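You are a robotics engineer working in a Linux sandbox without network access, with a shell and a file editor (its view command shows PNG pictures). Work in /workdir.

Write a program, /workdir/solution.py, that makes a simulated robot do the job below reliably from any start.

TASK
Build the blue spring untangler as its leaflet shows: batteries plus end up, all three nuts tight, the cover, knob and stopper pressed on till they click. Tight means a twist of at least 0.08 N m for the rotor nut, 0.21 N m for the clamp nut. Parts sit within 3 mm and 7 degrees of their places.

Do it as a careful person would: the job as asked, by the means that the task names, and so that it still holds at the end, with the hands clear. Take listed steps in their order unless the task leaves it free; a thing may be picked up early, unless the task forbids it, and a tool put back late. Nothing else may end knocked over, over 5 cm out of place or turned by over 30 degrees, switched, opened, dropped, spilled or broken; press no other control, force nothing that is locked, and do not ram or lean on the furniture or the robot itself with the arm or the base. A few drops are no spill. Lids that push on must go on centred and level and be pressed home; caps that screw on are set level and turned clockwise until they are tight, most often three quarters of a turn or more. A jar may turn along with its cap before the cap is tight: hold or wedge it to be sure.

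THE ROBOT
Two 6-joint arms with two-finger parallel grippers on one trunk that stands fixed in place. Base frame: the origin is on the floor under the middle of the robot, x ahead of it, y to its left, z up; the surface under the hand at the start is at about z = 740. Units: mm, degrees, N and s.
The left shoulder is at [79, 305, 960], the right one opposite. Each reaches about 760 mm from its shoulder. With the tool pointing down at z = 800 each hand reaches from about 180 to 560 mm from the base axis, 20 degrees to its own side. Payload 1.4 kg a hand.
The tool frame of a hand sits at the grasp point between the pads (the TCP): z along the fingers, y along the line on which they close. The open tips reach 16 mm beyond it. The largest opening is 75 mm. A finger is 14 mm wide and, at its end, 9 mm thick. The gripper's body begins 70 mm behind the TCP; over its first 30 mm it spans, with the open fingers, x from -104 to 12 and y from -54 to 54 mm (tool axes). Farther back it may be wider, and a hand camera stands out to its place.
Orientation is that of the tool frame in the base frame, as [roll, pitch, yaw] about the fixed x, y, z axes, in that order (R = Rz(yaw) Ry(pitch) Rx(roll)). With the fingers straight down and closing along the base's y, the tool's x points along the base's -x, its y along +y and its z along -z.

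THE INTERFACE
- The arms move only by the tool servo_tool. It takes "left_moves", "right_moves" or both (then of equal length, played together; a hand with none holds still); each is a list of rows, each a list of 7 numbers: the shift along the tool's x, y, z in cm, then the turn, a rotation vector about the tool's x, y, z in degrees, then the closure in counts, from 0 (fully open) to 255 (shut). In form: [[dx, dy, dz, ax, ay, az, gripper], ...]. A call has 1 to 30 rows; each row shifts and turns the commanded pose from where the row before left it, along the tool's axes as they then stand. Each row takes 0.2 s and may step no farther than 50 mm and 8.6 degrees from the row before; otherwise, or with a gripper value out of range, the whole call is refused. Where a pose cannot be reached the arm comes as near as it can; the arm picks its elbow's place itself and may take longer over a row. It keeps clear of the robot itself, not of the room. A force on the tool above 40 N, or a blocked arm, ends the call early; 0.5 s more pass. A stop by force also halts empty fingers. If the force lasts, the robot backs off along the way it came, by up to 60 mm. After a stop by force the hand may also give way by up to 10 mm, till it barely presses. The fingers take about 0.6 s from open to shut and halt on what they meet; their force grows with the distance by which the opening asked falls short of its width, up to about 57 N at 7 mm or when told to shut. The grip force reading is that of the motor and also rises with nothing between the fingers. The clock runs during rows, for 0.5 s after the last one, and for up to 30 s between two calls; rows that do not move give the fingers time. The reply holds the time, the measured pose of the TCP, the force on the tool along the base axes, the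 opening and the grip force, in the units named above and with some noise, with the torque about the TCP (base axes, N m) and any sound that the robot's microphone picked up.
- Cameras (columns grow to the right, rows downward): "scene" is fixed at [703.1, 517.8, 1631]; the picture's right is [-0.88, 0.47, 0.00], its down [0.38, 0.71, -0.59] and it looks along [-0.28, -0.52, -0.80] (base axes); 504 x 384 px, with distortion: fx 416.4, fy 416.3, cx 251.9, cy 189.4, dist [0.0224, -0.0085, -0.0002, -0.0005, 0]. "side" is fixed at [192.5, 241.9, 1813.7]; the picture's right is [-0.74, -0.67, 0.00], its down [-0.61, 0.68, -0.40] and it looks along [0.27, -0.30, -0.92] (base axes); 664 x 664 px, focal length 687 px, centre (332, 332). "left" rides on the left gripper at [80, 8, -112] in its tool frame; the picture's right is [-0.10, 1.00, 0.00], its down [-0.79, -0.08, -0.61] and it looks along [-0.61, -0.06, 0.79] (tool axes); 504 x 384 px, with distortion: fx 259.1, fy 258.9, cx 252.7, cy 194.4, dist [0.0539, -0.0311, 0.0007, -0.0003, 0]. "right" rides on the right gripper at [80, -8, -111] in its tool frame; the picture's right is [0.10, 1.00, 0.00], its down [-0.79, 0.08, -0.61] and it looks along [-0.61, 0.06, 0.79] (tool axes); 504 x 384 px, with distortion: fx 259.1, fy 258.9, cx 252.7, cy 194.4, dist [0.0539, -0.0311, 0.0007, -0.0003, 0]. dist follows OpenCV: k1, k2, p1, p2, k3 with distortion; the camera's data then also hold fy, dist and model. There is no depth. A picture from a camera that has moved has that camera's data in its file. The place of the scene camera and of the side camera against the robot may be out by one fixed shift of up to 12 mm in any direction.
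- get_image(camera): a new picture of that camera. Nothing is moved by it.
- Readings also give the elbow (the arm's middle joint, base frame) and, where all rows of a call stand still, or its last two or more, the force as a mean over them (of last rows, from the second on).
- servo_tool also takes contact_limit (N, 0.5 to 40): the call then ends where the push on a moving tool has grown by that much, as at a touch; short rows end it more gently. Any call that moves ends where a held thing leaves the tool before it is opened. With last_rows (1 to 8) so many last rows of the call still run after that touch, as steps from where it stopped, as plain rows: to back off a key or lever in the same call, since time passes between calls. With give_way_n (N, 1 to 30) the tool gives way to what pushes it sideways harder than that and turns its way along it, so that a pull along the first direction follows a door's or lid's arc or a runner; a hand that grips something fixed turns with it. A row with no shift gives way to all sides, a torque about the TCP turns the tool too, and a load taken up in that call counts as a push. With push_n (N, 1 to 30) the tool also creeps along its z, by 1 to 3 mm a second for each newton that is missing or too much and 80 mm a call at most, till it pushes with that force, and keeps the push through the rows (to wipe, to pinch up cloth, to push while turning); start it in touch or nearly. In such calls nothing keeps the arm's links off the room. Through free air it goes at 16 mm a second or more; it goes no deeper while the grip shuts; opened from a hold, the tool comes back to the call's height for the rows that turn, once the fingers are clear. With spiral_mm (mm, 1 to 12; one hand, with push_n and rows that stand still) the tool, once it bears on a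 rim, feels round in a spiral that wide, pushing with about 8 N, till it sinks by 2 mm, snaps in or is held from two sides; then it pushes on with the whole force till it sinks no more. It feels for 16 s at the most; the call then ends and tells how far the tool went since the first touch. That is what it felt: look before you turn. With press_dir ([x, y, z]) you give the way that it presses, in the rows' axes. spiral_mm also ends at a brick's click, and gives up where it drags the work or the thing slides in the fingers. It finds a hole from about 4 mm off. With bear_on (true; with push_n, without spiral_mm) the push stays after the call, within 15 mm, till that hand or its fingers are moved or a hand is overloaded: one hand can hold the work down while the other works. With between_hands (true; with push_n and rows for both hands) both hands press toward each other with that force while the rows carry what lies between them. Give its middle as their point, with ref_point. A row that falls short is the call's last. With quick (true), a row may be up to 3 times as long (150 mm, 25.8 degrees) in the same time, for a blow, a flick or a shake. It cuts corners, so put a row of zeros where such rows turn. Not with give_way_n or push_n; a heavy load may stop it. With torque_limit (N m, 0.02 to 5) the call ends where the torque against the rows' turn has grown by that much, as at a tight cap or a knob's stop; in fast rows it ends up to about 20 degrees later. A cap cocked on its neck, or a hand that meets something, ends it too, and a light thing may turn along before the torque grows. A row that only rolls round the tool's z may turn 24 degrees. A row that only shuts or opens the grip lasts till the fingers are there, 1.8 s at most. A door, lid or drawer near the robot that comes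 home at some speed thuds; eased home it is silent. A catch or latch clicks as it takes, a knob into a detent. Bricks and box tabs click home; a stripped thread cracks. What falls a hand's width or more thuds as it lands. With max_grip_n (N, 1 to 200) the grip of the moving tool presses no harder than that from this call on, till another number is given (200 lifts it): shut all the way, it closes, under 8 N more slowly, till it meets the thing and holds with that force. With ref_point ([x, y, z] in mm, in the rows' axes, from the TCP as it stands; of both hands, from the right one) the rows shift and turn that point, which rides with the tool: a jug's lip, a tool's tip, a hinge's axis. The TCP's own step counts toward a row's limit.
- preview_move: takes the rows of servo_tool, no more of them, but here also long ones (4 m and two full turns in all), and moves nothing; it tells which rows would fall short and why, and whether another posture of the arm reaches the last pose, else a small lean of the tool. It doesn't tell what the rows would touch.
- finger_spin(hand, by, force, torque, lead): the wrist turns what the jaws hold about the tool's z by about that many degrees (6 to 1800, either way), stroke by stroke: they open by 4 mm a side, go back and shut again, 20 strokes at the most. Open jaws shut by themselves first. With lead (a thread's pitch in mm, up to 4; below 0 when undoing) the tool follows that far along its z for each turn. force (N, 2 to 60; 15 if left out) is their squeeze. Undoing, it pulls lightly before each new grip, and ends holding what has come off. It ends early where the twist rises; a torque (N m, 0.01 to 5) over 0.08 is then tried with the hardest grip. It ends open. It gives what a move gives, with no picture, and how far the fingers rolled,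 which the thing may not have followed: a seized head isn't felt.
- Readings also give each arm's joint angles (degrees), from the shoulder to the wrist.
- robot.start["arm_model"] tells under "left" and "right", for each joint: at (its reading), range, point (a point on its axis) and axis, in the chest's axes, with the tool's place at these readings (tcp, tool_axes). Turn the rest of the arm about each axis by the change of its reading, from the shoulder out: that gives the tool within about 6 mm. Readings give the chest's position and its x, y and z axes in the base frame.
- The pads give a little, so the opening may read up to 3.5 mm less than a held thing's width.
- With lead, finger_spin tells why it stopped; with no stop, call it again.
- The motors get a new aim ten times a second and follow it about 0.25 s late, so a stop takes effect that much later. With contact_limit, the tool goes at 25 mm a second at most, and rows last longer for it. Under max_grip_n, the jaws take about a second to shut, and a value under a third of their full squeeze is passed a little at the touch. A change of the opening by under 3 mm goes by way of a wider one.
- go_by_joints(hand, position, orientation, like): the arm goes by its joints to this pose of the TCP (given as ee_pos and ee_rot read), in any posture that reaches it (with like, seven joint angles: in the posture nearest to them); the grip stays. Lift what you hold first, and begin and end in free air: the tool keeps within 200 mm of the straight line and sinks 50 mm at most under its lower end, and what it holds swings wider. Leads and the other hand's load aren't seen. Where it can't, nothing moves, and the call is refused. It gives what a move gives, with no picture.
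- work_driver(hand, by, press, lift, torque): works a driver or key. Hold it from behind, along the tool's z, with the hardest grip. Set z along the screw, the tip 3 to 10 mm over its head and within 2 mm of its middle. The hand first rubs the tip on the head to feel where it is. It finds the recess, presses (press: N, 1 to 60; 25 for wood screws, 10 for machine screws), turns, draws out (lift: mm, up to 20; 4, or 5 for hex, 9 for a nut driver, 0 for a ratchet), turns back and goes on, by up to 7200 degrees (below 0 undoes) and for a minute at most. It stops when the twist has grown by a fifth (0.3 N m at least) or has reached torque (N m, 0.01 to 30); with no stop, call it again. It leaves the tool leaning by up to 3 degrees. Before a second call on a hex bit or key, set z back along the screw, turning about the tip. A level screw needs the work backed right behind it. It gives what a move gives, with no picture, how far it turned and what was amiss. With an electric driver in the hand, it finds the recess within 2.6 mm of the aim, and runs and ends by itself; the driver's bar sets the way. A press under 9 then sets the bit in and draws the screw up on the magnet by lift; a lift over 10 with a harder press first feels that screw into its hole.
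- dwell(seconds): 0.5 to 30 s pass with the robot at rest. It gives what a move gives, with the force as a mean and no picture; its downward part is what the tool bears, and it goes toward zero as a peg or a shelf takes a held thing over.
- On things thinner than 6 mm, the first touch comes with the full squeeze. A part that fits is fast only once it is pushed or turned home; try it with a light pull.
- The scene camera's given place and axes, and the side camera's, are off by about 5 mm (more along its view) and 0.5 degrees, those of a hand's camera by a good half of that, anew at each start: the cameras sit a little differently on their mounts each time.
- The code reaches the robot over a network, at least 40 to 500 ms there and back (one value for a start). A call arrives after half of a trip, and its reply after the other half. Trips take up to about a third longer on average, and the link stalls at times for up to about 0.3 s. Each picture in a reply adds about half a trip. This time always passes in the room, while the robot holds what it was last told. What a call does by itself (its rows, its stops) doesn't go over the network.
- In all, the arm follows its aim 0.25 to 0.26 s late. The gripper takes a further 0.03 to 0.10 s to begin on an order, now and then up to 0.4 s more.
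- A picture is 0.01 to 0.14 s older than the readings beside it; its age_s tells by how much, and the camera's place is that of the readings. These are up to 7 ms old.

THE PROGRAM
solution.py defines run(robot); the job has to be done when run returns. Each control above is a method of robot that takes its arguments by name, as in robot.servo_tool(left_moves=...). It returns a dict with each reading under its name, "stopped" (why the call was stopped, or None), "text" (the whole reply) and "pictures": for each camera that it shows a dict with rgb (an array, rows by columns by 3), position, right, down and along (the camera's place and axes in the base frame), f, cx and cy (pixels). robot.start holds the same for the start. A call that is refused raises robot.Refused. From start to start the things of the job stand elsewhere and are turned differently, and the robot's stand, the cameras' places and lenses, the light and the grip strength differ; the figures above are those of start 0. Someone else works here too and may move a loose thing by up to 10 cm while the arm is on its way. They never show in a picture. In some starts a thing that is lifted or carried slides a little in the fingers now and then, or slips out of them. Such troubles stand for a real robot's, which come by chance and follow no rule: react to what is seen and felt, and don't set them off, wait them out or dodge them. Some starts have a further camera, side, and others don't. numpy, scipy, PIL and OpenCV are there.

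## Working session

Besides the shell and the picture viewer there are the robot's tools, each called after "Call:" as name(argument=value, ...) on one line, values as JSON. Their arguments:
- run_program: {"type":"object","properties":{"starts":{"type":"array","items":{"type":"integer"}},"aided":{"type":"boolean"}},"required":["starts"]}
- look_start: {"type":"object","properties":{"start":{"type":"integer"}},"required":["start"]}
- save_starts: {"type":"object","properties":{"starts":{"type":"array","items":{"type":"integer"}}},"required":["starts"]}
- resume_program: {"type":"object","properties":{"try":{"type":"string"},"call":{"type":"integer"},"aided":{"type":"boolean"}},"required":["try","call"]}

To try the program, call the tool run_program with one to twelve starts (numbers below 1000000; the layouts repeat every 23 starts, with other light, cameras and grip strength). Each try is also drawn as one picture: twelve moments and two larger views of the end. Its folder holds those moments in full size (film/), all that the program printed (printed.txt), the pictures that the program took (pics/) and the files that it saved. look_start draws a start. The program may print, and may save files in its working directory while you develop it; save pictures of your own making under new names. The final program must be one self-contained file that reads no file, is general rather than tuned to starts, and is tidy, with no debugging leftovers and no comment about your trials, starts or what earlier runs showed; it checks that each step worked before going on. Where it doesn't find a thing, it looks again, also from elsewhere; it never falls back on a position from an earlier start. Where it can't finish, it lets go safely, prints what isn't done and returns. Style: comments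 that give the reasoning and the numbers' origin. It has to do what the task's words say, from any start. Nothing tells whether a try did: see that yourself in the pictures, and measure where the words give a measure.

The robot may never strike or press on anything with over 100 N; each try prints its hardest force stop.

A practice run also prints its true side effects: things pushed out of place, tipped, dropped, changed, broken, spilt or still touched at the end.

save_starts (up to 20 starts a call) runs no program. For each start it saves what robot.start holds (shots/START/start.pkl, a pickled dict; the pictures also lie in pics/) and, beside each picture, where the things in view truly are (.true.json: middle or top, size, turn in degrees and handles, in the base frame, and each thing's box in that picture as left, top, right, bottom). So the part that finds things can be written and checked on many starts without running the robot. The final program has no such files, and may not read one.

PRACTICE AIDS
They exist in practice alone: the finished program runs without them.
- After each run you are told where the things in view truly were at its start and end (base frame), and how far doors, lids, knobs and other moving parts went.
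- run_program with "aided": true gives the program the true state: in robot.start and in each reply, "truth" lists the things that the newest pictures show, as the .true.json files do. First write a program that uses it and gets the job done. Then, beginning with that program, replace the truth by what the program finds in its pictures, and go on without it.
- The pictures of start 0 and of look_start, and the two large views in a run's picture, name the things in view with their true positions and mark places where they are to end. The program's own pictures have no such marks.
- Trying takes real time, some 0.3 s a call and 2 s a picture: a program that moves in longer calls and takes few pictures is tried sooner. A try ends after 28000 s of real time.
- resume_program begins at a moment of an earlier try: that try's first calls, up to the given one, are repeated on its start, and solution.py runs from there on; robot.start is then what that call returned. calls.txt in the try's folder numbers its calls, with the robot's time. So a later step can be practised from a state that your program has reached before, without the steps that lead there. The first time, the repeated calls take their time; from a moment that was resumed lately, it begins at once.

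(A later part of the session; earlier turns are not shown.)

```bash
cd /workdir && cat src/8_job.py
```

```text
# ---------------------------------------------------------------- nuts

class Wrench:
    """A hand at work on a nut: it grips, swings round the nut's axis, opens and swings back.

    So far out, the arm can't hold the hand upright, so the wrist alone can't do it. height is the nut's over its seat.
    """

    def __init__(self, shop, step):
        self.shop, self.step, self.height = shop, step, step.part.T[2, 3] - step.seat[2, 3]
        self.arm, self.G, self.opening, self.turns = shop.swing(step)
        shop.park(shop.other(self.arm))
        self.arm.opening, self.arm.sag = self.opening, np.zeros(6)
        shop.come_over(self.arm, self.tool(self.turns[0]))
        self.measure()
        self.measure()

    def tool(self, turns):
        return self.shop.world(up(self.height) @ self.step.seat) @ Rz(turns) @ self.G

    def way(self, turns, push=0.0):
        arm, axis = self.arm, self.shop.world(self.step.seat)[:3, 3]
        return np.array([q + arm.sag + push * arm.straining(q, axis) for q in arm.joints(self.tool(turns))])

    def measure(self):
        """See how high the nut is on its thread and whether the base has moved, and make ready for a stroke."""
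        shop, arm, part = self.shop, self.arm, self.step.part
        part.T = up(self.height) @ self.step.seat
        shop.attend(part, (0.4, 0.4, 1.5), 0.5)
        shop.belief.blur('base', spread((0.7, 0.7, 0), (0, 0, 0.7)))
        if not shop.look(arm) and shop.in_sight:
            shop.failed.append(self.tool(self.turns[0]))
            raise Setback(f'the {part.kind.name} is not to be made out on its thread')
        self.height = part.T[2, 3] - self.step.seat[2, 3]
        if arm.miss(arm.joints(self.tool(self.turns[0])), 0.9) > 1.8:
            arm.glide(self.tool(self.turns[0]), 1.5, upright=0.9)

    def grip(self, squeeze, then=()):
        self.arm.grip(0, squeeze, then)
        if abs(self.arm.width + 1 - self.step.kind.widths[0]) > 3.5:
            raise Setback(f'the fingers did not close right on the {self.step.kind.name}')

    def swing_back(self, turns):
        way = self.way(turns[::-1])
        self.arm.grip(self.opening, then=self.arm.shaken([*way, *[way[-1]] * 3], [1.4] * len(way) + [1.3, 1.1, 0]))

    def run_down(self, goal):
        """Down to this height, or till it stops: with 10 N the pads slip at less than the twist that is tight."""
        step, sinks, start = self.step, self.step.pitch * np.ptp(self.turns) / 360, self.height
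        while self.height > goal + 0.25:
            before, strokes = self.height, math.ceil(min(self.height - goal, 1.2) / sinks)
            for _ in range(strokes):
                way = self.way(self.turns, 1.5)
                self.grip(10, way[1:] + 0.8 * np.abs(Arm.STICK) * np.tanh(10 * np.diff(way, axis=0)))
                self.height = max(self.height - sinks, 0)
                self.swing_back(self.turns)
            self.measure()
            if before - self.height < 0.35 * strokes * sinks:
                break
        if self.height > 2.5:
            if start - self.height < 0.5 and self.height > 5:
                step.part.fitted, step.part = False, None
            raise Setback(f'the {step.kind.name} does not run down')
        step.down = True

    def tighten(self):
        """Turn in small steps with the hardest grip, reading the twist at each, with the friction shaken out.

        A push of 8 N keeps the base from turning along; the strokes are short in case it does.
        """
        arm, turns = self.arm, self.turns[0] - np.arange(0, 30.1, 2)
        for _ in range(12):
            twists = []
            self.grip(200)
            for q in self.way(turns, 8):
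                arm.send(arm.shaken([q] * 5, (1.5, 1.4, 1.2, 1.05, 0)))
                twists.append(arm.reply[arm.hand + '_ft_torque'][2])
                if self.enough(twists):
                    self.step.tight = True
                    break
            arm.send([arm.q])
            self.swing_back(turns[:len(twists)])
            self.measure()
            if self.step.tight:
                return
        raise Setback(f'the {self.step.kind.name} does not get tight')

    def enough(self, twists):
        """A free nut reads 0.03 N m, and one reading scatters by 0.04; the mean of the last few must prove the twist."""
        return any(np.mean(twists[-n:]) - 0.03 - 0.14 / math.sqrt(n) > 1.15 * self.step.torque for n in range(2, len(twists) + 1))


# ---------------------------------------------------------------- the job

class Job(Finder):
    """The handling of the parts. missed is where a part was last known before it went missing."""

    def __init__(self, robot):
        super().__init__(robot)
        self.held_width, self.missed, self.upset = 0, None, False

    def lose(self, why):
        self.parts.remove(self.focus)
        self.fallen += [self.focus.kind] * bool(self.holder)
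        for step in self.steps:
            step.part = None if step.part is self.focus else step.part
        self.missed, self.focus, self.holder = self.focus.middle(), None, None
        return Setback(why)

    def take(self, part, carry):
        arm = carry.arm
        part.T = inv(self.belief.base()) @ carry.start
        self.attend(part, (2.5, 2.5, 0.6), np.array([0.5, 0.5, 2]))

        def goal():
            return self.anchor().T @ carry.reach

        arm.opening, arm.sag = carry.opening, np.zeros(6)
        self.come_over(arm, goal())
        for height in (18, 0, 0):
            if not self.look(arm) and self.in_sight:
                self.failed.append(goal())
                raise self.lose(f'the {part.kind.name} is not where it was')
            if arm.miss(arm.joints(up(height) @ goal()), 0.9) > 1.9:
                arm.glide(up(height) @ goal(), 2.5 if height else 1.4, upright=0.4 if height else 0.9)
        arm.grip(0, 30)
        if not -4.5 < arm.width - carry.width < 2.5:
            self.failed.append(goal())
            arm.grip(carry.opening)
            raise Setback(f'the fingers did not close right on the {part.kind.name}')
        # the pads centre and square the part; along them it stays as it was, and a round one may roll between them
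        off = untwist(inv(arm.tool().T) @ goal()) * [1, 0, 1, 0, 1, 0]
        self.holder, self.offset, self.held_width = arm, inv(carry.G), arm.width
        self.belief.reset('part', twist(off), spread((1.5, 0.4, 1.5), (1, 2, 1)))
        if part.kind.fold and len(part.kind.widths) > 6:
            self.belief.blur('part', adjoint(self.offset) @ spread(0, (0, 0, 4)) @ adjoint(self.offset).T)
        arm.glide(up(RISE) @ arm.tool().T, 5)
        self.look(arm)

    def bringing(self, T):
        """The tool pose that puts the held part at T in the base's frame."""
        return self.world(T) @ inv(self.anchor().T) @ self.holder.tool().T

    def carry_over(self, T, height):
        height = self.come_over(self.holder, self.bringing(T), height)
        self.belief.blur('part', spread((1, 0.1, 1), (0.2, 1.5, 0.2)))
        return height

    def watch(self, T, heights):
        """Send the other arm to where it sees the held part at the first of these heights over T, and is clear at all."""
        arm, watcher = self.holder, self.other(self.holder)
        low = self.focus.kind.points[self.focus.kind.points[:, 2] < 20][::5]
        points = move(self.world(up(heights[0]) @ T), low)
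        postures = [arm.joints(up(z) @ self.bringing(T)) for z in heights] + [arm.q]
        postures = [q for q in postures if np.isfinite(q).all()]
        ray = points.mean(0) - arm.camera(postures[0]).T[:3, 3]
        q = self.vantage(watcher, points, (25, 15, 38), (260, 310, 360, 420), [ray * [1, 1, 0]], postures)[1]
        if q is not None:
            watcher.opening = 75
            self.travel(watcher, q)

    def look_twice(self, last):
        """Pictures from both hands; whether either shows the part in focus."""
        seen, base_seen = self.look(self.other(last)), self.base_seen
        seen = self.look(last) or seen
        if not (base_seen or self.base_seen):
            raise Setback('the base is not where it was')
        return seen

    def align(self, T, within):
        """Bring the held part to T by what both cameras show."""
        arm, kind = self.holder, self.focus.kind
        for attempt in range(4):
            if not self.look_twice(arm):
                raise Setback(f'the {kind.name} is not to be made out in the hand')
            error = untwist(inv(T) @ self.placed())
            tilt, rim = math.degrees(norm(error[3:5])), abs(error[5]) * kind.radius * (kind.fold in (1, 2))
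            if max(norm(error[:2]), abs(error[2]) / 3, tilt, rim * 2) < within * (1 + attempt / 4):
                return
            arm.glide(self.bringing(T), within)

    def height(self, seat):
        return self.placed()[2, 3] - seat[2, 3]

    def bear(self, T, forces, radii=0.0):
        self.holder.bear(self.bringing(T), self.world(T)[:3, 3], forces, radii, 1.5 * (self.focus.kind.fold > 0))

    def insert(self, step, seat):
        """Down into the seat; for a part that clicks or screws, only as far as it goes by itself."""
        arm = self.holder
        under = self.obstacles(self.focus)
        under = under[norm(under[:, :2] - self.world(seat)[:2, 3]) < step.kind.radius - 2]
        clear = under[:, 2].max() - self.world(seat)[2, 3] + 8
        hover, catch = step.depth + 6, up(step.depth - 1) @ seat
        beside = shift(step.beside, 0, 0) @ seat
        top = self.carry_over(beside, max(RISE, clear))
        self.watch(seat, (hover, 0))
        self.align(up(top) @ beside, 3)
        if clear > hover + 5:
            arm.glide(self.bringing(up(clear) @ beside), 1.5)
            self.align(up(clear) @ beside, 1.8)
        if step.beside:
            arm.glide(self.bringing(up(hover) @ beside), 1.5, 6)
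        caught, arm.heard = step.depth - min(3, 0.55 * step.depth), ''
        for attempt in range(4):
            arm.glide(self.bringing(up(hover) @ seat), 1.5, 6)
            self.align(up(hover) @ seat, 1.5)
            self.bear(catch, np.r_[np.linspace(0, 2.2, 10), [2.2] * 4], 1.5 * np.sin(np.linspace(0, math.pi, 14)))
            if self.height(seat) > caught:
                self.bear(catch, np.interp(range(54), [0, 30, 48], [0.8, 1.2, 2.5]), np.interp(range(54), [0, 30, 50], [1, 5, 0]))
            self.belief.blur('base', spread((0.5, 0.5, 0), (0, 0, 0.2)))
            if self.height(seat) < caught or step.torque and attempt:
                if step.torque:
                    return self.bear(up(self.height(seat)) @ seat, [2, 3, 4, 4, 4, 4])
                self.bear(seat, [0.5, 1, 1.5, 2, 2, 2])
                if self.height(seat) > 1.5 and not step.click:
                    self.bear(seat, [4] * 18, 3 * np.sin(np.linspace(0, math.pi, 18)))
                if self.height(seat) < 1.5 or step.click:
                    return
        self.failed.append(self.bringing(seat))
        raise Setback(f'the {step.kind.name} does not go in')

    def press(self, seat):
        """Harder and harder, until the click."""
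        arm = self.holder
        for force in (4, 7, 10, 14, 18, 22):
            if arm.heard:
                return
            self.bear(seat, [force - 2, force - 1, force, force, force])
        if not arm.heard:
            raise Setback(f'the {self.focus.kind.name} does not click')

    def let_go(self, opening):
        arm = self.holder
        arm.sag = np.zeros(6)
        arm.send([arm.q])
        self.placed()
        self.attend(self.focus, (1.2, 1.2, 2), np.array([2, 2, 3]))
        arm.grip(opening)
        self.withdraw(arm)

    def set_down(self, T, opening):
        arm = self.holder
        self.carry_over(T, RISE)
        self.look(arm)
        arm.glide(up(6) @ self.bringing(T), 2)
        self.bear(T, [0.5, 1, 1, 1])
        self.let_go(opening)
        self.focus = None

    def put_away(self):
        """Set the held part down on a free spot, with the grip as it is."""
        arm, part = self.holder, self.focus
        try:
            self.withdraw(arm)
        except Setback:
            if any(step.has(part) for step in self.steps):
                return self.let_go(self.held_width + 8)  # it is stuck fast, and would drag the base along
            raise
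        self.look(arm)
        G, obstacles = inv(self.anchor().T) @ arm.tool().T, self.obstacles(part)
        rest = max(part.kind.rests, key=lambda rest: rest[2, :3] @ self.placed()[2, :3])
        poses = [self.world(spot) @ Rz(yaw) @ rest
                 for spot in self.spots(part, obstacles) + self.pedestal(part) for yaw in range(0, 360, 15)]
        site = Site(arm, part.kind, poses, G[None], np.array([self.held_width + 1]), obstacles)
        while np.isnan(site.opening[np.argmin(site.cost)]):
            site.check(np.argmin(site.cost))
        k = np.argmin(site.cost)
        if np.isinf(site.cost[k]):
            raise Setback(f'no place to put the {part.kind.name}')
        self.set_down(inv(self.belief.base()) @ poses[k], site.opening[k])

    def find_in_seat(self, part, arm):
        """Make out a part that was let go in its seat: from where the hands are, else from two other sides."""
        if arm and self.look_twice(arm):
            return
        self.attend(part, (1.5, 1.5, 3), np.array([3, 3, 4]))
        views, seen = [], False
        for elevations in ((50, 35), (30, 45)):
            views.append(self.visit(part.points()[::12], elevations, (170, 220, 280, 340), views))
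            seen = self.see_focus(views[-1]).good or seen
        if not seen:
            raise self.lose(f'the {part.kind.name} is not to be seen in its place')

    def confirm(self, step, arm=None):
        """See that a part let go in its seat sits right; if not, it counts as a loose part again."""
        part, seat, fold = step.part, self.seat(step), step.kind.fold
        self.find_in_seat(part, arm)
        x, y, z = (part.T - seat)[:3, 3]
        turned = abs(wrap(bearing(part.T[:, 0]) - bearing(seat[:, 0]), 360 / fold)) if fold else 0
        if math.hypot(x, y) > 4 or abs(z) > (step.depth if step.pitch else 2.5) or lean(part.T) > 5.5 or turned > 6:
            step.part = None
            raise Setback(f'the {part.kind.name} does not sit right')
        part.T = shift(*part.T[:2, 3], seat[2, 3] + z * bool(step.pitch)) @ Rz(bearing(part.T[:, 0]))
        part.fitted, self.focus = True, None

    def screw(self, step):
        """Run a nut down, and tighten it once all of its kind are on: a clamp nut alone would tip the plate."""
        wrench = Wrench(self, step)
        alone = any(other.kind is step.kind and not other.part for other in self.steps)
        wrench.run_down(1.0 if alone else -0.6)
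        if not alone:
            wrench.tighten()
        self.withdraw(wrench.arm)
        self.focus = None

    def shift_aside(self, part, carry):
        if carry is None:
            raise Setback(f'no grip on the {part.kind.name}')
        end = inv(self.belief.base()) @ carry.end
        self.take(part, carry)
        self.set_down(end, carry.release)

    def advance(self, step):
        """The next thing to do for this step: a carry, a look at the seat, or the turning of a nut."""
        if step.part:
            return self.screw(step) if step.part.fitted else self.confirm(step)
        part = min((part for part in self.parts if part.kind is step.kind and not part.fitted),
                   key=lambda part: lean(part.T) // 30 - 9 * step.has(part))
        part = part if step.has(part) else self.inspect(part)
        other, carry, final = self.plan(part, step)
        if not final:
            return self.shift_aside(other, carry)
        seat = inv(self.belief.base()) @ carry.end
        self.take(part, carry)
        self.insert(step, seat)
        if step.click:
            self.press(seat)
        step.part = part
        self.let_go(carry.release)
        self.confirm(step, carry.arm)

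    def clear_hands(self):
        for arm in sorted(self.arms, key=lambda arm: arm is self.holder):
            arm.take_aim()
            if arm is self.holder and arm.width < self.held_width - 3:
                print(self.lose(f'the {self.focus.kind.name} has slipped from the fingers'))
            if arm is self.holder:
                self.put_away()
            if arm.opening < arm.width - 2:
                arm.grip(arm.width + 6)
            self.park(arm)
        self.focus = None

    def recover(self):
        """With the hands empty and clear, see where the base and any missing part have got to."""
        self.clear_hands()
        before, T = self.belief.base(), self.spot_base(self.robot.get_image(camera='scene')['pictures']['scene'])
        if T is not None and norm(untwist(inv(before) @ T) * [1, 1, 1, 0, 0, 300]) > 25:
            self.belief.reset('base', T, spread((15, 15, 0), (0, 0, 2)))
            self.rebase(before)
            self.visit(BASE.points(40), (55,), (400,), [])
        if self.missing():
            self.search([], self.missed)

    def persist(self, task, done, tries):
        """Repeat a task until it is done, clearing up after each setback."""
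        for _ in range(tries):
            try:
                if self.upset:
                    self.recover()
                    self.upset = False
                if done():
                    return True
                task()
            except Setback as setback:
                print(setback)
                self.upset = True
        return done()

    def make_room(self):
        part = self.inspect(self.hemmed_in())
        self.shift_aside(part, self.aside(part, self.obstacles(part)))

    def do(self, step):
        if not self.persist(lambda: self.advance(step), step.done, 12):
            raise Hopeless(f'the {step.kind.name} would not go in')
        like = [other for other in self.steps if other.kind is step.kind]
        for nut in like if step is like[-1] else ():
            if not self.persist(lambda: self.screw(nut), lambda: nut.tight, 4):
                raise Hopeless(f'the {step.kind.name} would not get tight')

    def build(self):
        self.survey()
        self.persist(self.make_room, lambda: not self.hemmed_in(), 4)
        for step in self.steps:
            self.do(step)
```

```bash
cd /workdir && cat src/1_geometry.py src/2_shapes.py
```

```text
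"""Build the spring untangler with two soft arms, guided by the two hand cameras.

The arms read their own pose some millimetres and degrees wrong, while the parts fit with about half a
millimetre to spare. So whatever matters is measured in pictures: shapes of the base, the parts and the
fingers are laid on the edges that a camera sees, and one Kalman filter keeps what that tells about the
arms and the part in hand. One hand works; the other looks on from the side, which gives the depth that
the working hand's camera lacks. Units: mm, degrees, N. Poses are 4 x 4 matrices in the robot's base frame.
"""
import copy
import math

import cv2
import numpy as np
from scipy.spatial import cKDTree
from scipy.spatial.transform import Rotation

TABLE = 740.0


class Setback(Exception):
    """Something did not go as planned; the step is to be taken up anew from what can be seen."""


class Hopeless(Exception):
    """The job can't be finished."""


# ---------------------------------------------------------------- poses

def spin(axis, degrees):
    a, i, j = np.radians(degrees), (axis + 1) % 3, (axis + 2) % 3
    T = np.zeros(np.shape(a) + (4, 4))
    T[..., axis, axis] = T[..., 3, 3] = 1
    T[..., i, i] = T[..., j, j] = np.cos(a)
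    T[..., j, i], T[..., i, j] = np.sin(a), -np.sin(a)
    return T


def Rx(degrees):
    return spin(0, degrees)


def Ry(degrees):
    return spin(1, degrees)


def Rz(degrees):
    return spin(2, degrees)


def shift(x, y, z):
    return pose(np.eye(3), (x, y, z))


def up(z):
    return shift(0, 0, z)


def pose(R, p):
    T = np.eye(4)
    T[:3, :3], T[:3, 3] = R, p
    return T


def inv(T):
    return pose(T[:3, :3].T, -T[:3, :3].T @ T[:3, 3])


def move(T, P):
    return np.asarray(P) @ T[:3, :3].T + T[:3, 3]


def twist(x):
    """Pose from a shift (mm) and a rotation vector (rad)."""
    return pose(cv2.Rodrigues(np.array(x[3:], float))[0], x[:3])


def untwist(T):
    return np.concatenate([T[:3, 3], cv2.Rodrigues(T[:3, :3])[0][:, 0]])


def adjoint(T):
    """Takes a twist from the frame T to the frame that T is given in."""
    R = T[:3, :3]
    return np.block([[R, np.cross(T[:3, 3], R.T).T], [np.zeros((3, 3)), R]])


def spread(mm, degrees):
    """Covariance of a twist whose six errors are independent."""
    return np.diag(np.r_[np.ones(3) * mm, np.radians(np.ones(3) * degrees)] ** 2)


def norm(v):
    return np.linalg.norm(v, axis=-1)


def unit(v):
    return v / (norm(v)[..., None] + 1e-12)


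def wrap(degrees, period=360):
    return (degrees + period / 2) % period - period / 2


def bearing(v):
    return math.degrees(math.atan2(v[1], v[0]))


def lean(T):
    """Angle between the pose's z and the vertical."""
    return math.degrees(math.acos(np.clip(T[2, 2], -1, 1)))


# ---------------------------------------------------------------- the arm's links
# Lengths and ranges are those of robot.start["arm_model"]. The six joints that move are, in this order:
# shoulder yaw, shoulder pitch, elbow, wrist pitch, wrist side tilt, roll.

DOWN = Ry(180)
UPPER_ARM, FOREARM = 264.0, math.hypot(245, 60)
STRAIGHT = math.degrees(math.atan2(60, 245))
BENT = 19  # with the elbow any straighter the arm stays short of its aim, and its friction reads as a large force
LOWEST = np.array([-148, -88, STRAIGHT, -88, -88, -118])
HIGHEST = np.array([148, 118, 175, 88, 88, 118])
AXES = (2, 1, 1, 1, 0, 2)
LINKS = (np.eye(4), shift(20, 0, 0), up(264) @ Ry(-90), shift(245, 0, 60) @ Ry(-90), up(-74), np.eye(4))
TOOL = shift(-44, 0, -166.3) @ DOWN


def shoulder(side):
    """side is 1 for the left arm and -1 for the right."""
    return np.array([60.0, 300.0 * side, 960.0])


def chain(side, q):
    """Frames of the six joints and of the tool."""
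    frames = [shift(*shoulder(side))]
    for link, axis, angle in zip(LINKS, AXES, q):
        frames.append(frames[-1] @ link @ spin(axis, angle))
    return frames[1:] + [frames[-1] @ TOOL]


def forward(side, q):
    return chain(side, q)[-1]


def backward(side, T, least=1):
    """Joint angles (elbow up) for one tool pose or a stack of them.

    An arm that is too short by up to 10 mm points at the pose with its elbow bent by least degrees; beyond that, NaN.
    """
    F = T @ inv(TOOL)
    W = F[..., :3, 3] - shoulder(side)
    yaw = np.degrees(np.arctan2(W[..., 1], W[..., 0]))
    M = Rz(-yaw) @ F
    pitch = np.arctan2(M[..., 0, 2], M[..., 2, 2])
    r, z = norm(W[..., :2]) - 20 + 74 * np.sin(pitch), W[..., 2] + 74 * np.cos(pitch)
    c = (r * r + z * z - UPPER_ARM ** 2 - FOREARM ** 2) / (2 * UPPER_ARM * FOREARM)
    c = np.where((c > -1) & (c < 1.075), np.minimum(c, math.cos(math.radians(least))), np.nan)
    bend = np.arccos(c)
    upper = np.degrees(np.arctan2(r, z) - np.arctan2(FOREARM * np.sin(bend), UPPER_ARM + FOREARM * c))
    elbow = np.degrees(bend) + STRAIGHT
    return np.stack([yaw, upper, elbow, 180 + np.degrees(pitch) - upper - elbow,
                     -np.degrees(np.arcsin(np.clip(M[..., 1, 2], -1, 1))),
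                     np.degrees(np.arctan2(M[..., 1, 0], M[..., 1, 1]))], -1)


def jacobian(side, q, point):
    """Shift of a point that rides with the tool (mm) and turn of the tool (rad) per radian of each joint."""
    frames = chain(side, q)
    axes = np.array([F[:3, axis] for F, axis in zip(frames, AXES)])
    return np.vstack([np.cross(axes, point - np.array(frames)[:6, :3, 3]).T, axes.T])


def strain(q):
    """Cost of a posture: infinite beyond the joints' ends, and rising near them and as the elbow straightens."""
    room = np.minimum(q - LOWEST, HIGHEST - q)
    cost = ((np.maximum([12, 12, 45, 12, 25, 25] - room, 0) / [6, 6, 15, 6, 12, 12]) ** 2).sum(-1)
    return np.where((room > [3, 3, BENT + 2, 3, 3, 3]).all(-1), cost + (q[..., 4] / 60) ** 2, np.inf)


# ---------------------------------------------------------------- meshes

class Mesh:
    """Triangles (for what hides what), edges (for what shows in a picture) and points (for what is in the way).

    A piece is (corners, triangles) or (corners, triangles, tone); tone is its brightness against the
    other pieces: 0 where that can't be told, as on bright steel, and -1 where only the outline is known.
    """

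    def __init__(self, *pieces):
        first = np.cumsum([0] + [len(p[0]) for p in pieces])
        self.V = np.vstack([p[0] for p in pieces])
        F = np.vstack([p[1] + n for p, n in zip(pieces, first)])
        tone = np.concatenate([np.full(len(p[1]), p[2] if len(p) > 2 else 1.0) for p in pieces])
        N = np.cross(self.V[F[:, 1]] - self.V[F[:, 0]], self.V[F[:, 2]] - self.V[F[:, 0]])
        real = norm(N) > 1e-6
        self.F, self.N, self.tone, self.stuff = F[real], unit(N[real]), tone[real], np.zeros(real.sum(), int)
        sides = {}
        for k, (a, b, c) in enumerate(self.F.tolist()):
            for pair in ((a, b), (b, c), (c, a)):
                sides.setdefault(tuple(sorted(pair)), []).append(k)
        E = np.array([pair + tuple(faces) for pair, faces in sides.items() if len(faces) == 2])
        bend = (self.N[E[:, 2]] * self.N[E[:, 3]]).sum(1)
        self.E, self.crease = E[bend < 0.99995], bend[bend < 0.99995] < 0.6

    def at(self, T):
        other = copy.copy(self)
        other.V, other.N = move(T, self.V), self.N @ T[:3, :3].T
        return other

    def __add__(self, other):
        both, v, f = copy.copy(self), len(self.V), len(self.F)
        for name, offset in dict(V=0, F=v, N=0, tone=0, stuff=self.stuff.max() + 1, E=[v, v, f, f]).items():
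            setattr(both, name, np.concatenate([getattr(self, name), getattr(other, name) + offset]))
        both.crease = np.concatenate([self.crease, other.crease])
        return both

    def points(self, step):
        """Points on the surface about step apart; corners and edges come first, so thinning keeps them."""
        A, B = self.V[self.E[:, 0]], self.V[self.E[:, 1]]
        tri, rng = self.V[self.F], np.random.default_rng(0)
        area = norm(np.cross(tri[:, 1] - tri[:, 0], tri[:, 2] - tri[:, 0])) / 2
        e = rng.choice(len(A), int(3 * norm(B - A).sum() / step), p=norm(B - A) / norm(B - A).sum())
        f = rng.choice(len(tri), int(4 * area.sum() / step ** 2), p=area / area.sum())
        P = np.vstack([self.V, A[e] + (B - A)[e] * rng.random((len(e), 1)),
                       np.einsum('ni,nij->nj', rng.dirichlet([1, 1, 1], len(f)), tri[f])])
        return P[np.unique(np.floor(P / step) @ [1, 1e3, 1e6], return_index=True)[1]]


def loft(rings, closed=True, tube=False):
    """Skin over rings that run anticlockwise, from the bottom up the outside."""
    m, n, F = len(rings), len(rings[0]), []
    for i in range(m if tube else m - 1):
        for j in range(n if closed else n - 1):
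            a, b, c, d = i * n + j, i * n + (j + 1) % n, (i + 1) % m * n + (j + 1) % n, (i + 1) % m * n + j
            F += [(a, b, c), (a, c, d)]
    if not tube:
        for j in range(1, n - 1):
            F += [(0, j + 1, j), ((m - 1) * n, (m - 1) * n + j, (m - 1) * n + j + 1)]
    elif not closed:
        for i in range(1, m - 1):
            F += [(0, i * n, (i + 1) * n), (n - 1, (i + 2) * n - 1, (i + 1) * n - 1)]
    return np.vstack(rings).astype(float), np.array(F)


def lathe(profile, at=(0, 0), tube=False, n=32, arc=None):
    """A profile of (radius, height) turned about an upright axis."""
    a = np.radians(np.linspace(*arc, n) if arc else np.arange(n) * 360 / n)
    rings = [np.c_[at[0] + r * np.cos(a), at[1] + r * np.sin(a), np.full(n, z)] for r, z in profile]
    return loft(rings, not arc, tube)


def block(x0, x1, y0, y1, profile, corner=0.0, tube=False):
    """A rectangle swept along a profile of (inset, height), with round corners if asked."""
    rings = []
    for inset, z in profile:
        r = max(corner - inset, 0.05) if corner else 0.0
        rings.append([(x - sx * (inset + r) + r * math.cos(a), y - sy * (inset + r) + r * math.sin(a), z)
                      for k, (x, y, sx, sy) in enumerate(((x1, y1, 1, 1), (x0, y1, -1, 1),
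                                                          (x0, y0, -1, -1), (x1, y0, 1, -1)))
                      for a in (np.radians(90 * k + np.linspace(0, 90, 4)) if corner else [0.0])])
    return loft(rings, True, tube)


def box(x0, x1, y0, y1, z0, z1):
    return block(x0, x1, y0, y1, [(0, z0), (0, z1)])


def soft_box(x0, x1, y0, y1, z0, z1, radius):
    """A box whose upright and upper edges are rounded."""
    top = [(radius * (1 - math.cos(a)), z1 - radius * (1 - math.sin(a))) for a in np.radians([0, 30, 60, 90])]
    return block(x0, x1, y0, y1, [(0, z0)] + top, radius)


def frame(x, y, a, b, z0, z1, wall):
    """A wall round a rectangle of half sides a and b, with a 1 mm lead-in."""
    return block(x - a, x + a, y - b, y + b, [(0, z0), (0, z1), (wall - 1, z1), (wall, z1 - 1), (wall, z0)], tube=True)


def rod(radius, z0, z1, at=(0, 0), n=16):
    return lathe([(radius, z0), (radius, z1 - 0.8), (radius - 0.8, z1)], at, n=n)


def ring(outer, inner, z0, z1, at=(0, 0), n=32, arc=None):
    return lathe([(outer, z0), (outer, z1), (inner + 0.6, z1), (inner, z1 - 0.6), (inner, z0)], at, True, n, arc)


def toned(tone, piece):
    return piece + (tone,)


def placed(T, piece):
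    return move(T, piece[0]), piece[1]


# ---------------------------------------------------------------- the kit
# All sizes were measured by fitting these shapes to pictures of the kit. The base's frame lies on the
# table under the rotor's shaft, with x toward the leaflet; a part's frame lies in the middle of its
# underside and is turned like the base's once the part is in.

CELLS, KNOB, CUP, CHUTE, POST, SOCKET = (4.4, 102.3), (-81.5, 94.2), -90.2, -49.0, 45.0, 16.0
DECK, HOUSING = 10.0, 55.9

BASE = Mesh(soft_box(-118, 44.7, -65.8, 132.4, 0, DECK, 1.5),
            soft_box(-59.4, 37.4, -58, 58, DECK, HOUSING, 4.1),
            soft_box(-104.2, -58, 70.2, 119.8, DECK, 28.5, 4.9),
            toned(0, rod(2.6, 28.5, 37.9, KNOB, 12)),
            block(-32.4, 41.2, 81.5, 123.3, [(0, DECK), (0, 35.6), (4.5, 35.6), (4.5, DECK)], tube=True),
            toned(0.35, frame(*CELLS, 32.3, 16.4, DECK, 42.7, 2.6)),
            toned(0.35, box(2.9, 5.9, 89.8, 115, DECK, 42.2)),
            frame(CUP, 0, 24.7, 26.7, DECK, 14.8, 3.4),
            frame(CHUTE, 0, 8.5, 11.6, HOUSING, 63.2, 3.5),
            toned(0, rod(3.8, HOUSING, 141.9, (0, POST))),
            toned(0, rod(3.8, HOUSING, 141.9, (0, -POST))),
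            toned(0, block(-3.8, 3.8, -5.4, 5.4, [(0, HOUSING), (0, 73.7), (1, 74.7)])),
            toned(0, rod(2.8, 74.7, 86.8, n=12)),
            ring(31.9, 27.3, HOUSING, 63.5, n=28, arc=(-150, 150)))

# What else stands on the bench, in the base's frame: the bench top, the stretch of it where the parts
# lie, the parts' wooden tray, and (drawn large) the twine, the spools and the next kit.
BENCH, AREA, TRAY = (-262, 300, -430, 420), (-275, 240, -415, 435), (-193, -59, -250, -106)
TRAY_TOP = 9.0
FURNITURE = Mesh(box(*TRAY, 0, TRAY_TOP + 1), lathe([(58, 0), (58, 60)], (258, 338), n=16),
                 box(230, 320, -520, -205, 0, 90), box(-140, 110, -600, -440, 0, 130))
LEAFLET, LEAFLET_PLACE = Mesh(placed(Ry(22), box(0, 4, -205, 205, 0, 330))), shift(118, 35, 0)


class Kind:
    """A sort of part: its shape, its colour, and how it may be held and may lie.

    fold: how many turns about z leave it the same (0: all). zone: the heights between which pads find a hold.
    floor: the fingers stay above this. widths: how wide it is for each heading of the hand (degrees from the
    part's x) that finds a hold; one number if all do. rests: how it can lie besides standing.
    flat: how far from its middle a flat side still gives a hold. bare: above this height it is bare metal.
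    """

    def __init__(self, name, colour, fold, zone, floor, widths, rests, *pieces, flat=0, bare=99):
        self.name, self.colour, self.fold, self.zone, self.floor, self.flat = name, colour, fold, zone, floor, flat
        self.widths = widths if isinstance(widths, dict) else dict.fromkeys(range(0, 360, 10), widths)
        self.mesh = Mesh(*pieces)
        self.points, self.bare = self.mesh.points(3), bare
        self.height, self.radius = self.mesh.V[:, 2].max(), norm(self.mesh.V[:, :2]).max()
        self.middle = np.array([0, 0, self.height / 2])
        self.rests = [self.resting(R) for R in (np.eye(4),) + rests]

    def painted(self, T):
        """Which faces show the kind's colour; the upright faces of steel mirror the table."""
        return self.mesh.N @ T[2, :3] > 0.5 if self.colour == 'steel' else self.mesh.V[self.mesh.F, 2].min(1) < self.bare

    def resting(self, R):
        """The part turned by R, with its middle over the origin and its lowest point level with that."""
        x, y, _ = move(R, self.middle)
        return shift(-x, -y, -move(R, self.mesh.V)[:, 2].min()) @ R


def oblong(across_y, across_x):
    return {0: across_y, 90: across_x, 180: across_y, 270: across_x}


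SIDE, OVER = Ry(90), Ry(180)
SLOPE = shift(-0.7, 0, 13.2) @ Ry(-6.2)
CELL = Kind('battery', 'green', 0, (33, 47), 35, 25.2, (SIDE, OVER),
            toned(0.5, lathe([(11.8, 0), (12.6, 0.8), (12.6, 37.2)])),
            rod(12.62, 37.2, 48.3, n=32), lathe([(3.2, 48.3), (3.2, 50)], n=12), bare=37)
DIAL = Kind('speed knob', 'yellow', 0, (3, 15.5), 3, 25.6, (SIDE,),
            lathe([(12.7, 0), (12.7, 15.8), (11.2, 17.3)]))
COVER = Kind('battery cover', 'dark', 2, (6, 26), 8, {0: 39.8, 180: 39.8}, (Rx(90),),
             box(-36.5, 36.5, -19.9, 19.9, 0, 27.3), flat=28)
SPACER = Kind('spacer', 'yellow', 0, (1, 9.5), 2, 23.6, (),
              ring(11.7, 7.2, 0, 9.9))
ROTOR = Kind('rotor', 'light', 2, (1, 8.5), 2, 45.5, (),
             toned(0, lathe([(22.75, 0), (22.75, 8.9)], n=48)), box(-4.1, 4.1, -5.4, 5.4, 8.9, 8.95),
             *[toned(0, ring(7.1, 4.4, 8.9, 15.8, (0, y), 20)) for y in (SOCKET, -SOCKET)])
ROTOR_NUT = Kind('rotor nut', 'steel', 0, (8, 17.5), 10, 17.8, (SIDE, OVER),
                 toned(0.7, lathe([(6.3, 0), (6.3, 7.6)], n=20)), ring(8.9, 2.6, 7.6, 18, n=24))
PEG = Kind('peg', 'red', 0, (21, 31), 20.5, 8.4, (SIDE,),
           lathe([(3.1, 0), (4.15, 1.1), (4.15, 31), (3.1, 32.1)], n=20))
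BIN = Kind('cup', 'purple', 2, (16, 35), 14, oblong(46, 42), (SIDE, Rx(90), OVER),
           block(-21, 21, -23, 23, [(0, 0), (0, 36.5), (2.9, 36.5), (2.9, 2)], 5.3, True), box(-18, 18, -20, 20, 0, 2), flat=10)
DRUM = Kind('drum', 'yellow', 1, (38, 58), 38, 54, (),
            lathe([(27, 0), (27, 59.6), (23.5, 59.6), (23.5, 0)], tube=True, n=48), box(-32, -23.5, -12.5, 12.5, 0, 6.3),
            toned(0, lathe([(27.05, 18.4), (27.05, 35.5), (23.45, 35.5), (23.45, 18.4)], tube=True, n=9, arc=(151, 209))))
SLIDE = Kind('chute', 'steel', 1, (14, 25), 13, oblong(26.3, 44), (Rx(69), Rx(-69), OVER),
             placed(SLOPE, box(-21.5, 21.5, -13.2, -9.8, 0, 12)), placed(SLOPE, box(-21.5, 21.5, 9.8, 13.2, 0, 12)),
             placed(SLOPE, box(-21.5, 21.5, -9.8, 9.8, 0, 1.7)), box(-4.8, 4.8, -8.1, 8.1, 0, 14))
PLATE = Kind('plate', 'light', 2, (1, 8.5), 2, 56, (),
             ring(28, 10, 0, 8.9, n=48), ring(11.2, 4, 0, 8.9, (0, POST), 24), ring(11.2, 4, 0, 8.9, (0, -POST), 24),
             box(-9.2, 9.2, 24, 39, 0, 8.9), box(-9.2, 9.2, -39, -24, 0, 8.9))
CLAMP_NUT = Kind('clamp nut', 'dark', 0, (5, 16.3), 4, 28, (SIDE, OVER),
                 lathe([(9, 0), (9, 4.6)], n=24), lathe([(13.5, 4.6), (13.5, 16.7)]),
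                 toned(0.3, lathe([(3.85, 16.7), (3.85, 16.75)], n=16)))
HOPPER = Kind('hopper', 'red', 0, (32.5, 41.5), 26, 46.7, (Ry(68), OVER),
              lathe([(8.6, 0), (9.5, 1), (9.5, 7.8), (13.4, 7.8), (13.4, 12), (12.4, 12), (23.35, 32), (23.35, 42),
                     (20.2, 42), (20.2, 32), (6.6, 12), (6.6, 0)], tube=True, n=40))
STOPPER = Kind('stopper', 'dark', 0, (14, 25), 11, 14.8, (),
               lathe([(19.6, 0), (19.6, 6)]), lathe([(23.5, 6), (23.5, 9)], n=48), lathe([(6.4, 9), (7.6, 25.3)], n=24))


# ---------------------------------------------------------------- the hand
# A finger's cross sections as the hand's camera shows them: (z, front x, back x, thickness), in the tool's frame.

FINGER = ((-56, 9.7, -77, 22.8), (-35, 6.6, -44.3, 16.9), (-12, 6.9, -26.3, 7), (7, 6.2, -13.3, 4), (16.1, 5.9, -6.8, 2.5))
FINGERS = [Mesh(toned(-1, loft([np.array([(a, s * 0.4, z), (a, s * (0.4 + t), z), (b, s * (0.4 + t / 2), z), (b, s * 0.4, z)])[::s]
                                for z, a, b, t in FINGER]))) for s in (1, -1)]
PALM = Mesh(box(-104, 12, -56, 56, -100, -56), lathe([(32, -200), (32, -100)], (-44, 0), n=10),
            box(12, 92, -20, 20, -125, -98))
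# To the touch the hand is larger than it looks. Felt out with a rod, a finger is a stair of boxes; then come
# the body, the motor and the camera. Each is (x0, x1, y0, y1, z0, z1), a finger's with y counted from its pad.
STAIR = np.array([(-7, 7, 0, 9, 4, 16), (-31, 7, 0, 11.5, -14.5, 4), (-52, 7, 0, 17.5, -34.5, -14.5), (-81, 10, 0, 25, -54, -34.5)])
BODY = np.array([(-112, 12, -56, 56, -100, -54), (-76, -12, -32, 32, -200, -100), (12, 92, -20, 20, -124, -100)])
# the forearm and the wrist, drawn large, in the frames of the elbow and the wrist's pitch
FOREARM_MESH, WRIST_MESH = Mesh(box(0, 290, -42, 42, 15, 100)), Mesh(box(-50, 50, -55, 55, -110, 40))
# the robot's own slab under the shoulders, as the fixed cameras show it
SLAB = Mesh(box(100, 184, -435, 435, 838, 884))
# besides the tips, these can be lowest
HAND_CORNERS = np.array([(x0, y, z1) for x0, *_, z1 in STAIR[1:] for y in (-45, 45)] + list(Mesh(*[box(*b) for b in BODY]).V))


def fingers(width):
    return FINGERS[0].at(shift(0, width / 2, 0)) + FINGERS[1].at(shift(0, -width / 2, 0))


def hand_gap(P, width, opening):
    """Distance to the nearest of the points P (tool frame) from a hand that opens from width to opening; negative inside."""
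    P, least = P[(np.abs(P - [-10, 0, -92]) < [130, 95, 140]).all(1)], 30.0
    P[:, 1] = np.abs(P[:, 1])
    for solid in np.vstack([STAIR + np.array([0, 0, width, opening, 0, 0]) / 2, BODY]):
        gaps = np.maximum(solid[::2] - P, P - solid[1::2])
        gaps = gaps[gaps.max(1) < least]
        least = (norm(np.maximum(gaps, 0)) + np.minimum(gaps.max(1), 0)).min(initial=least)
    return least
```

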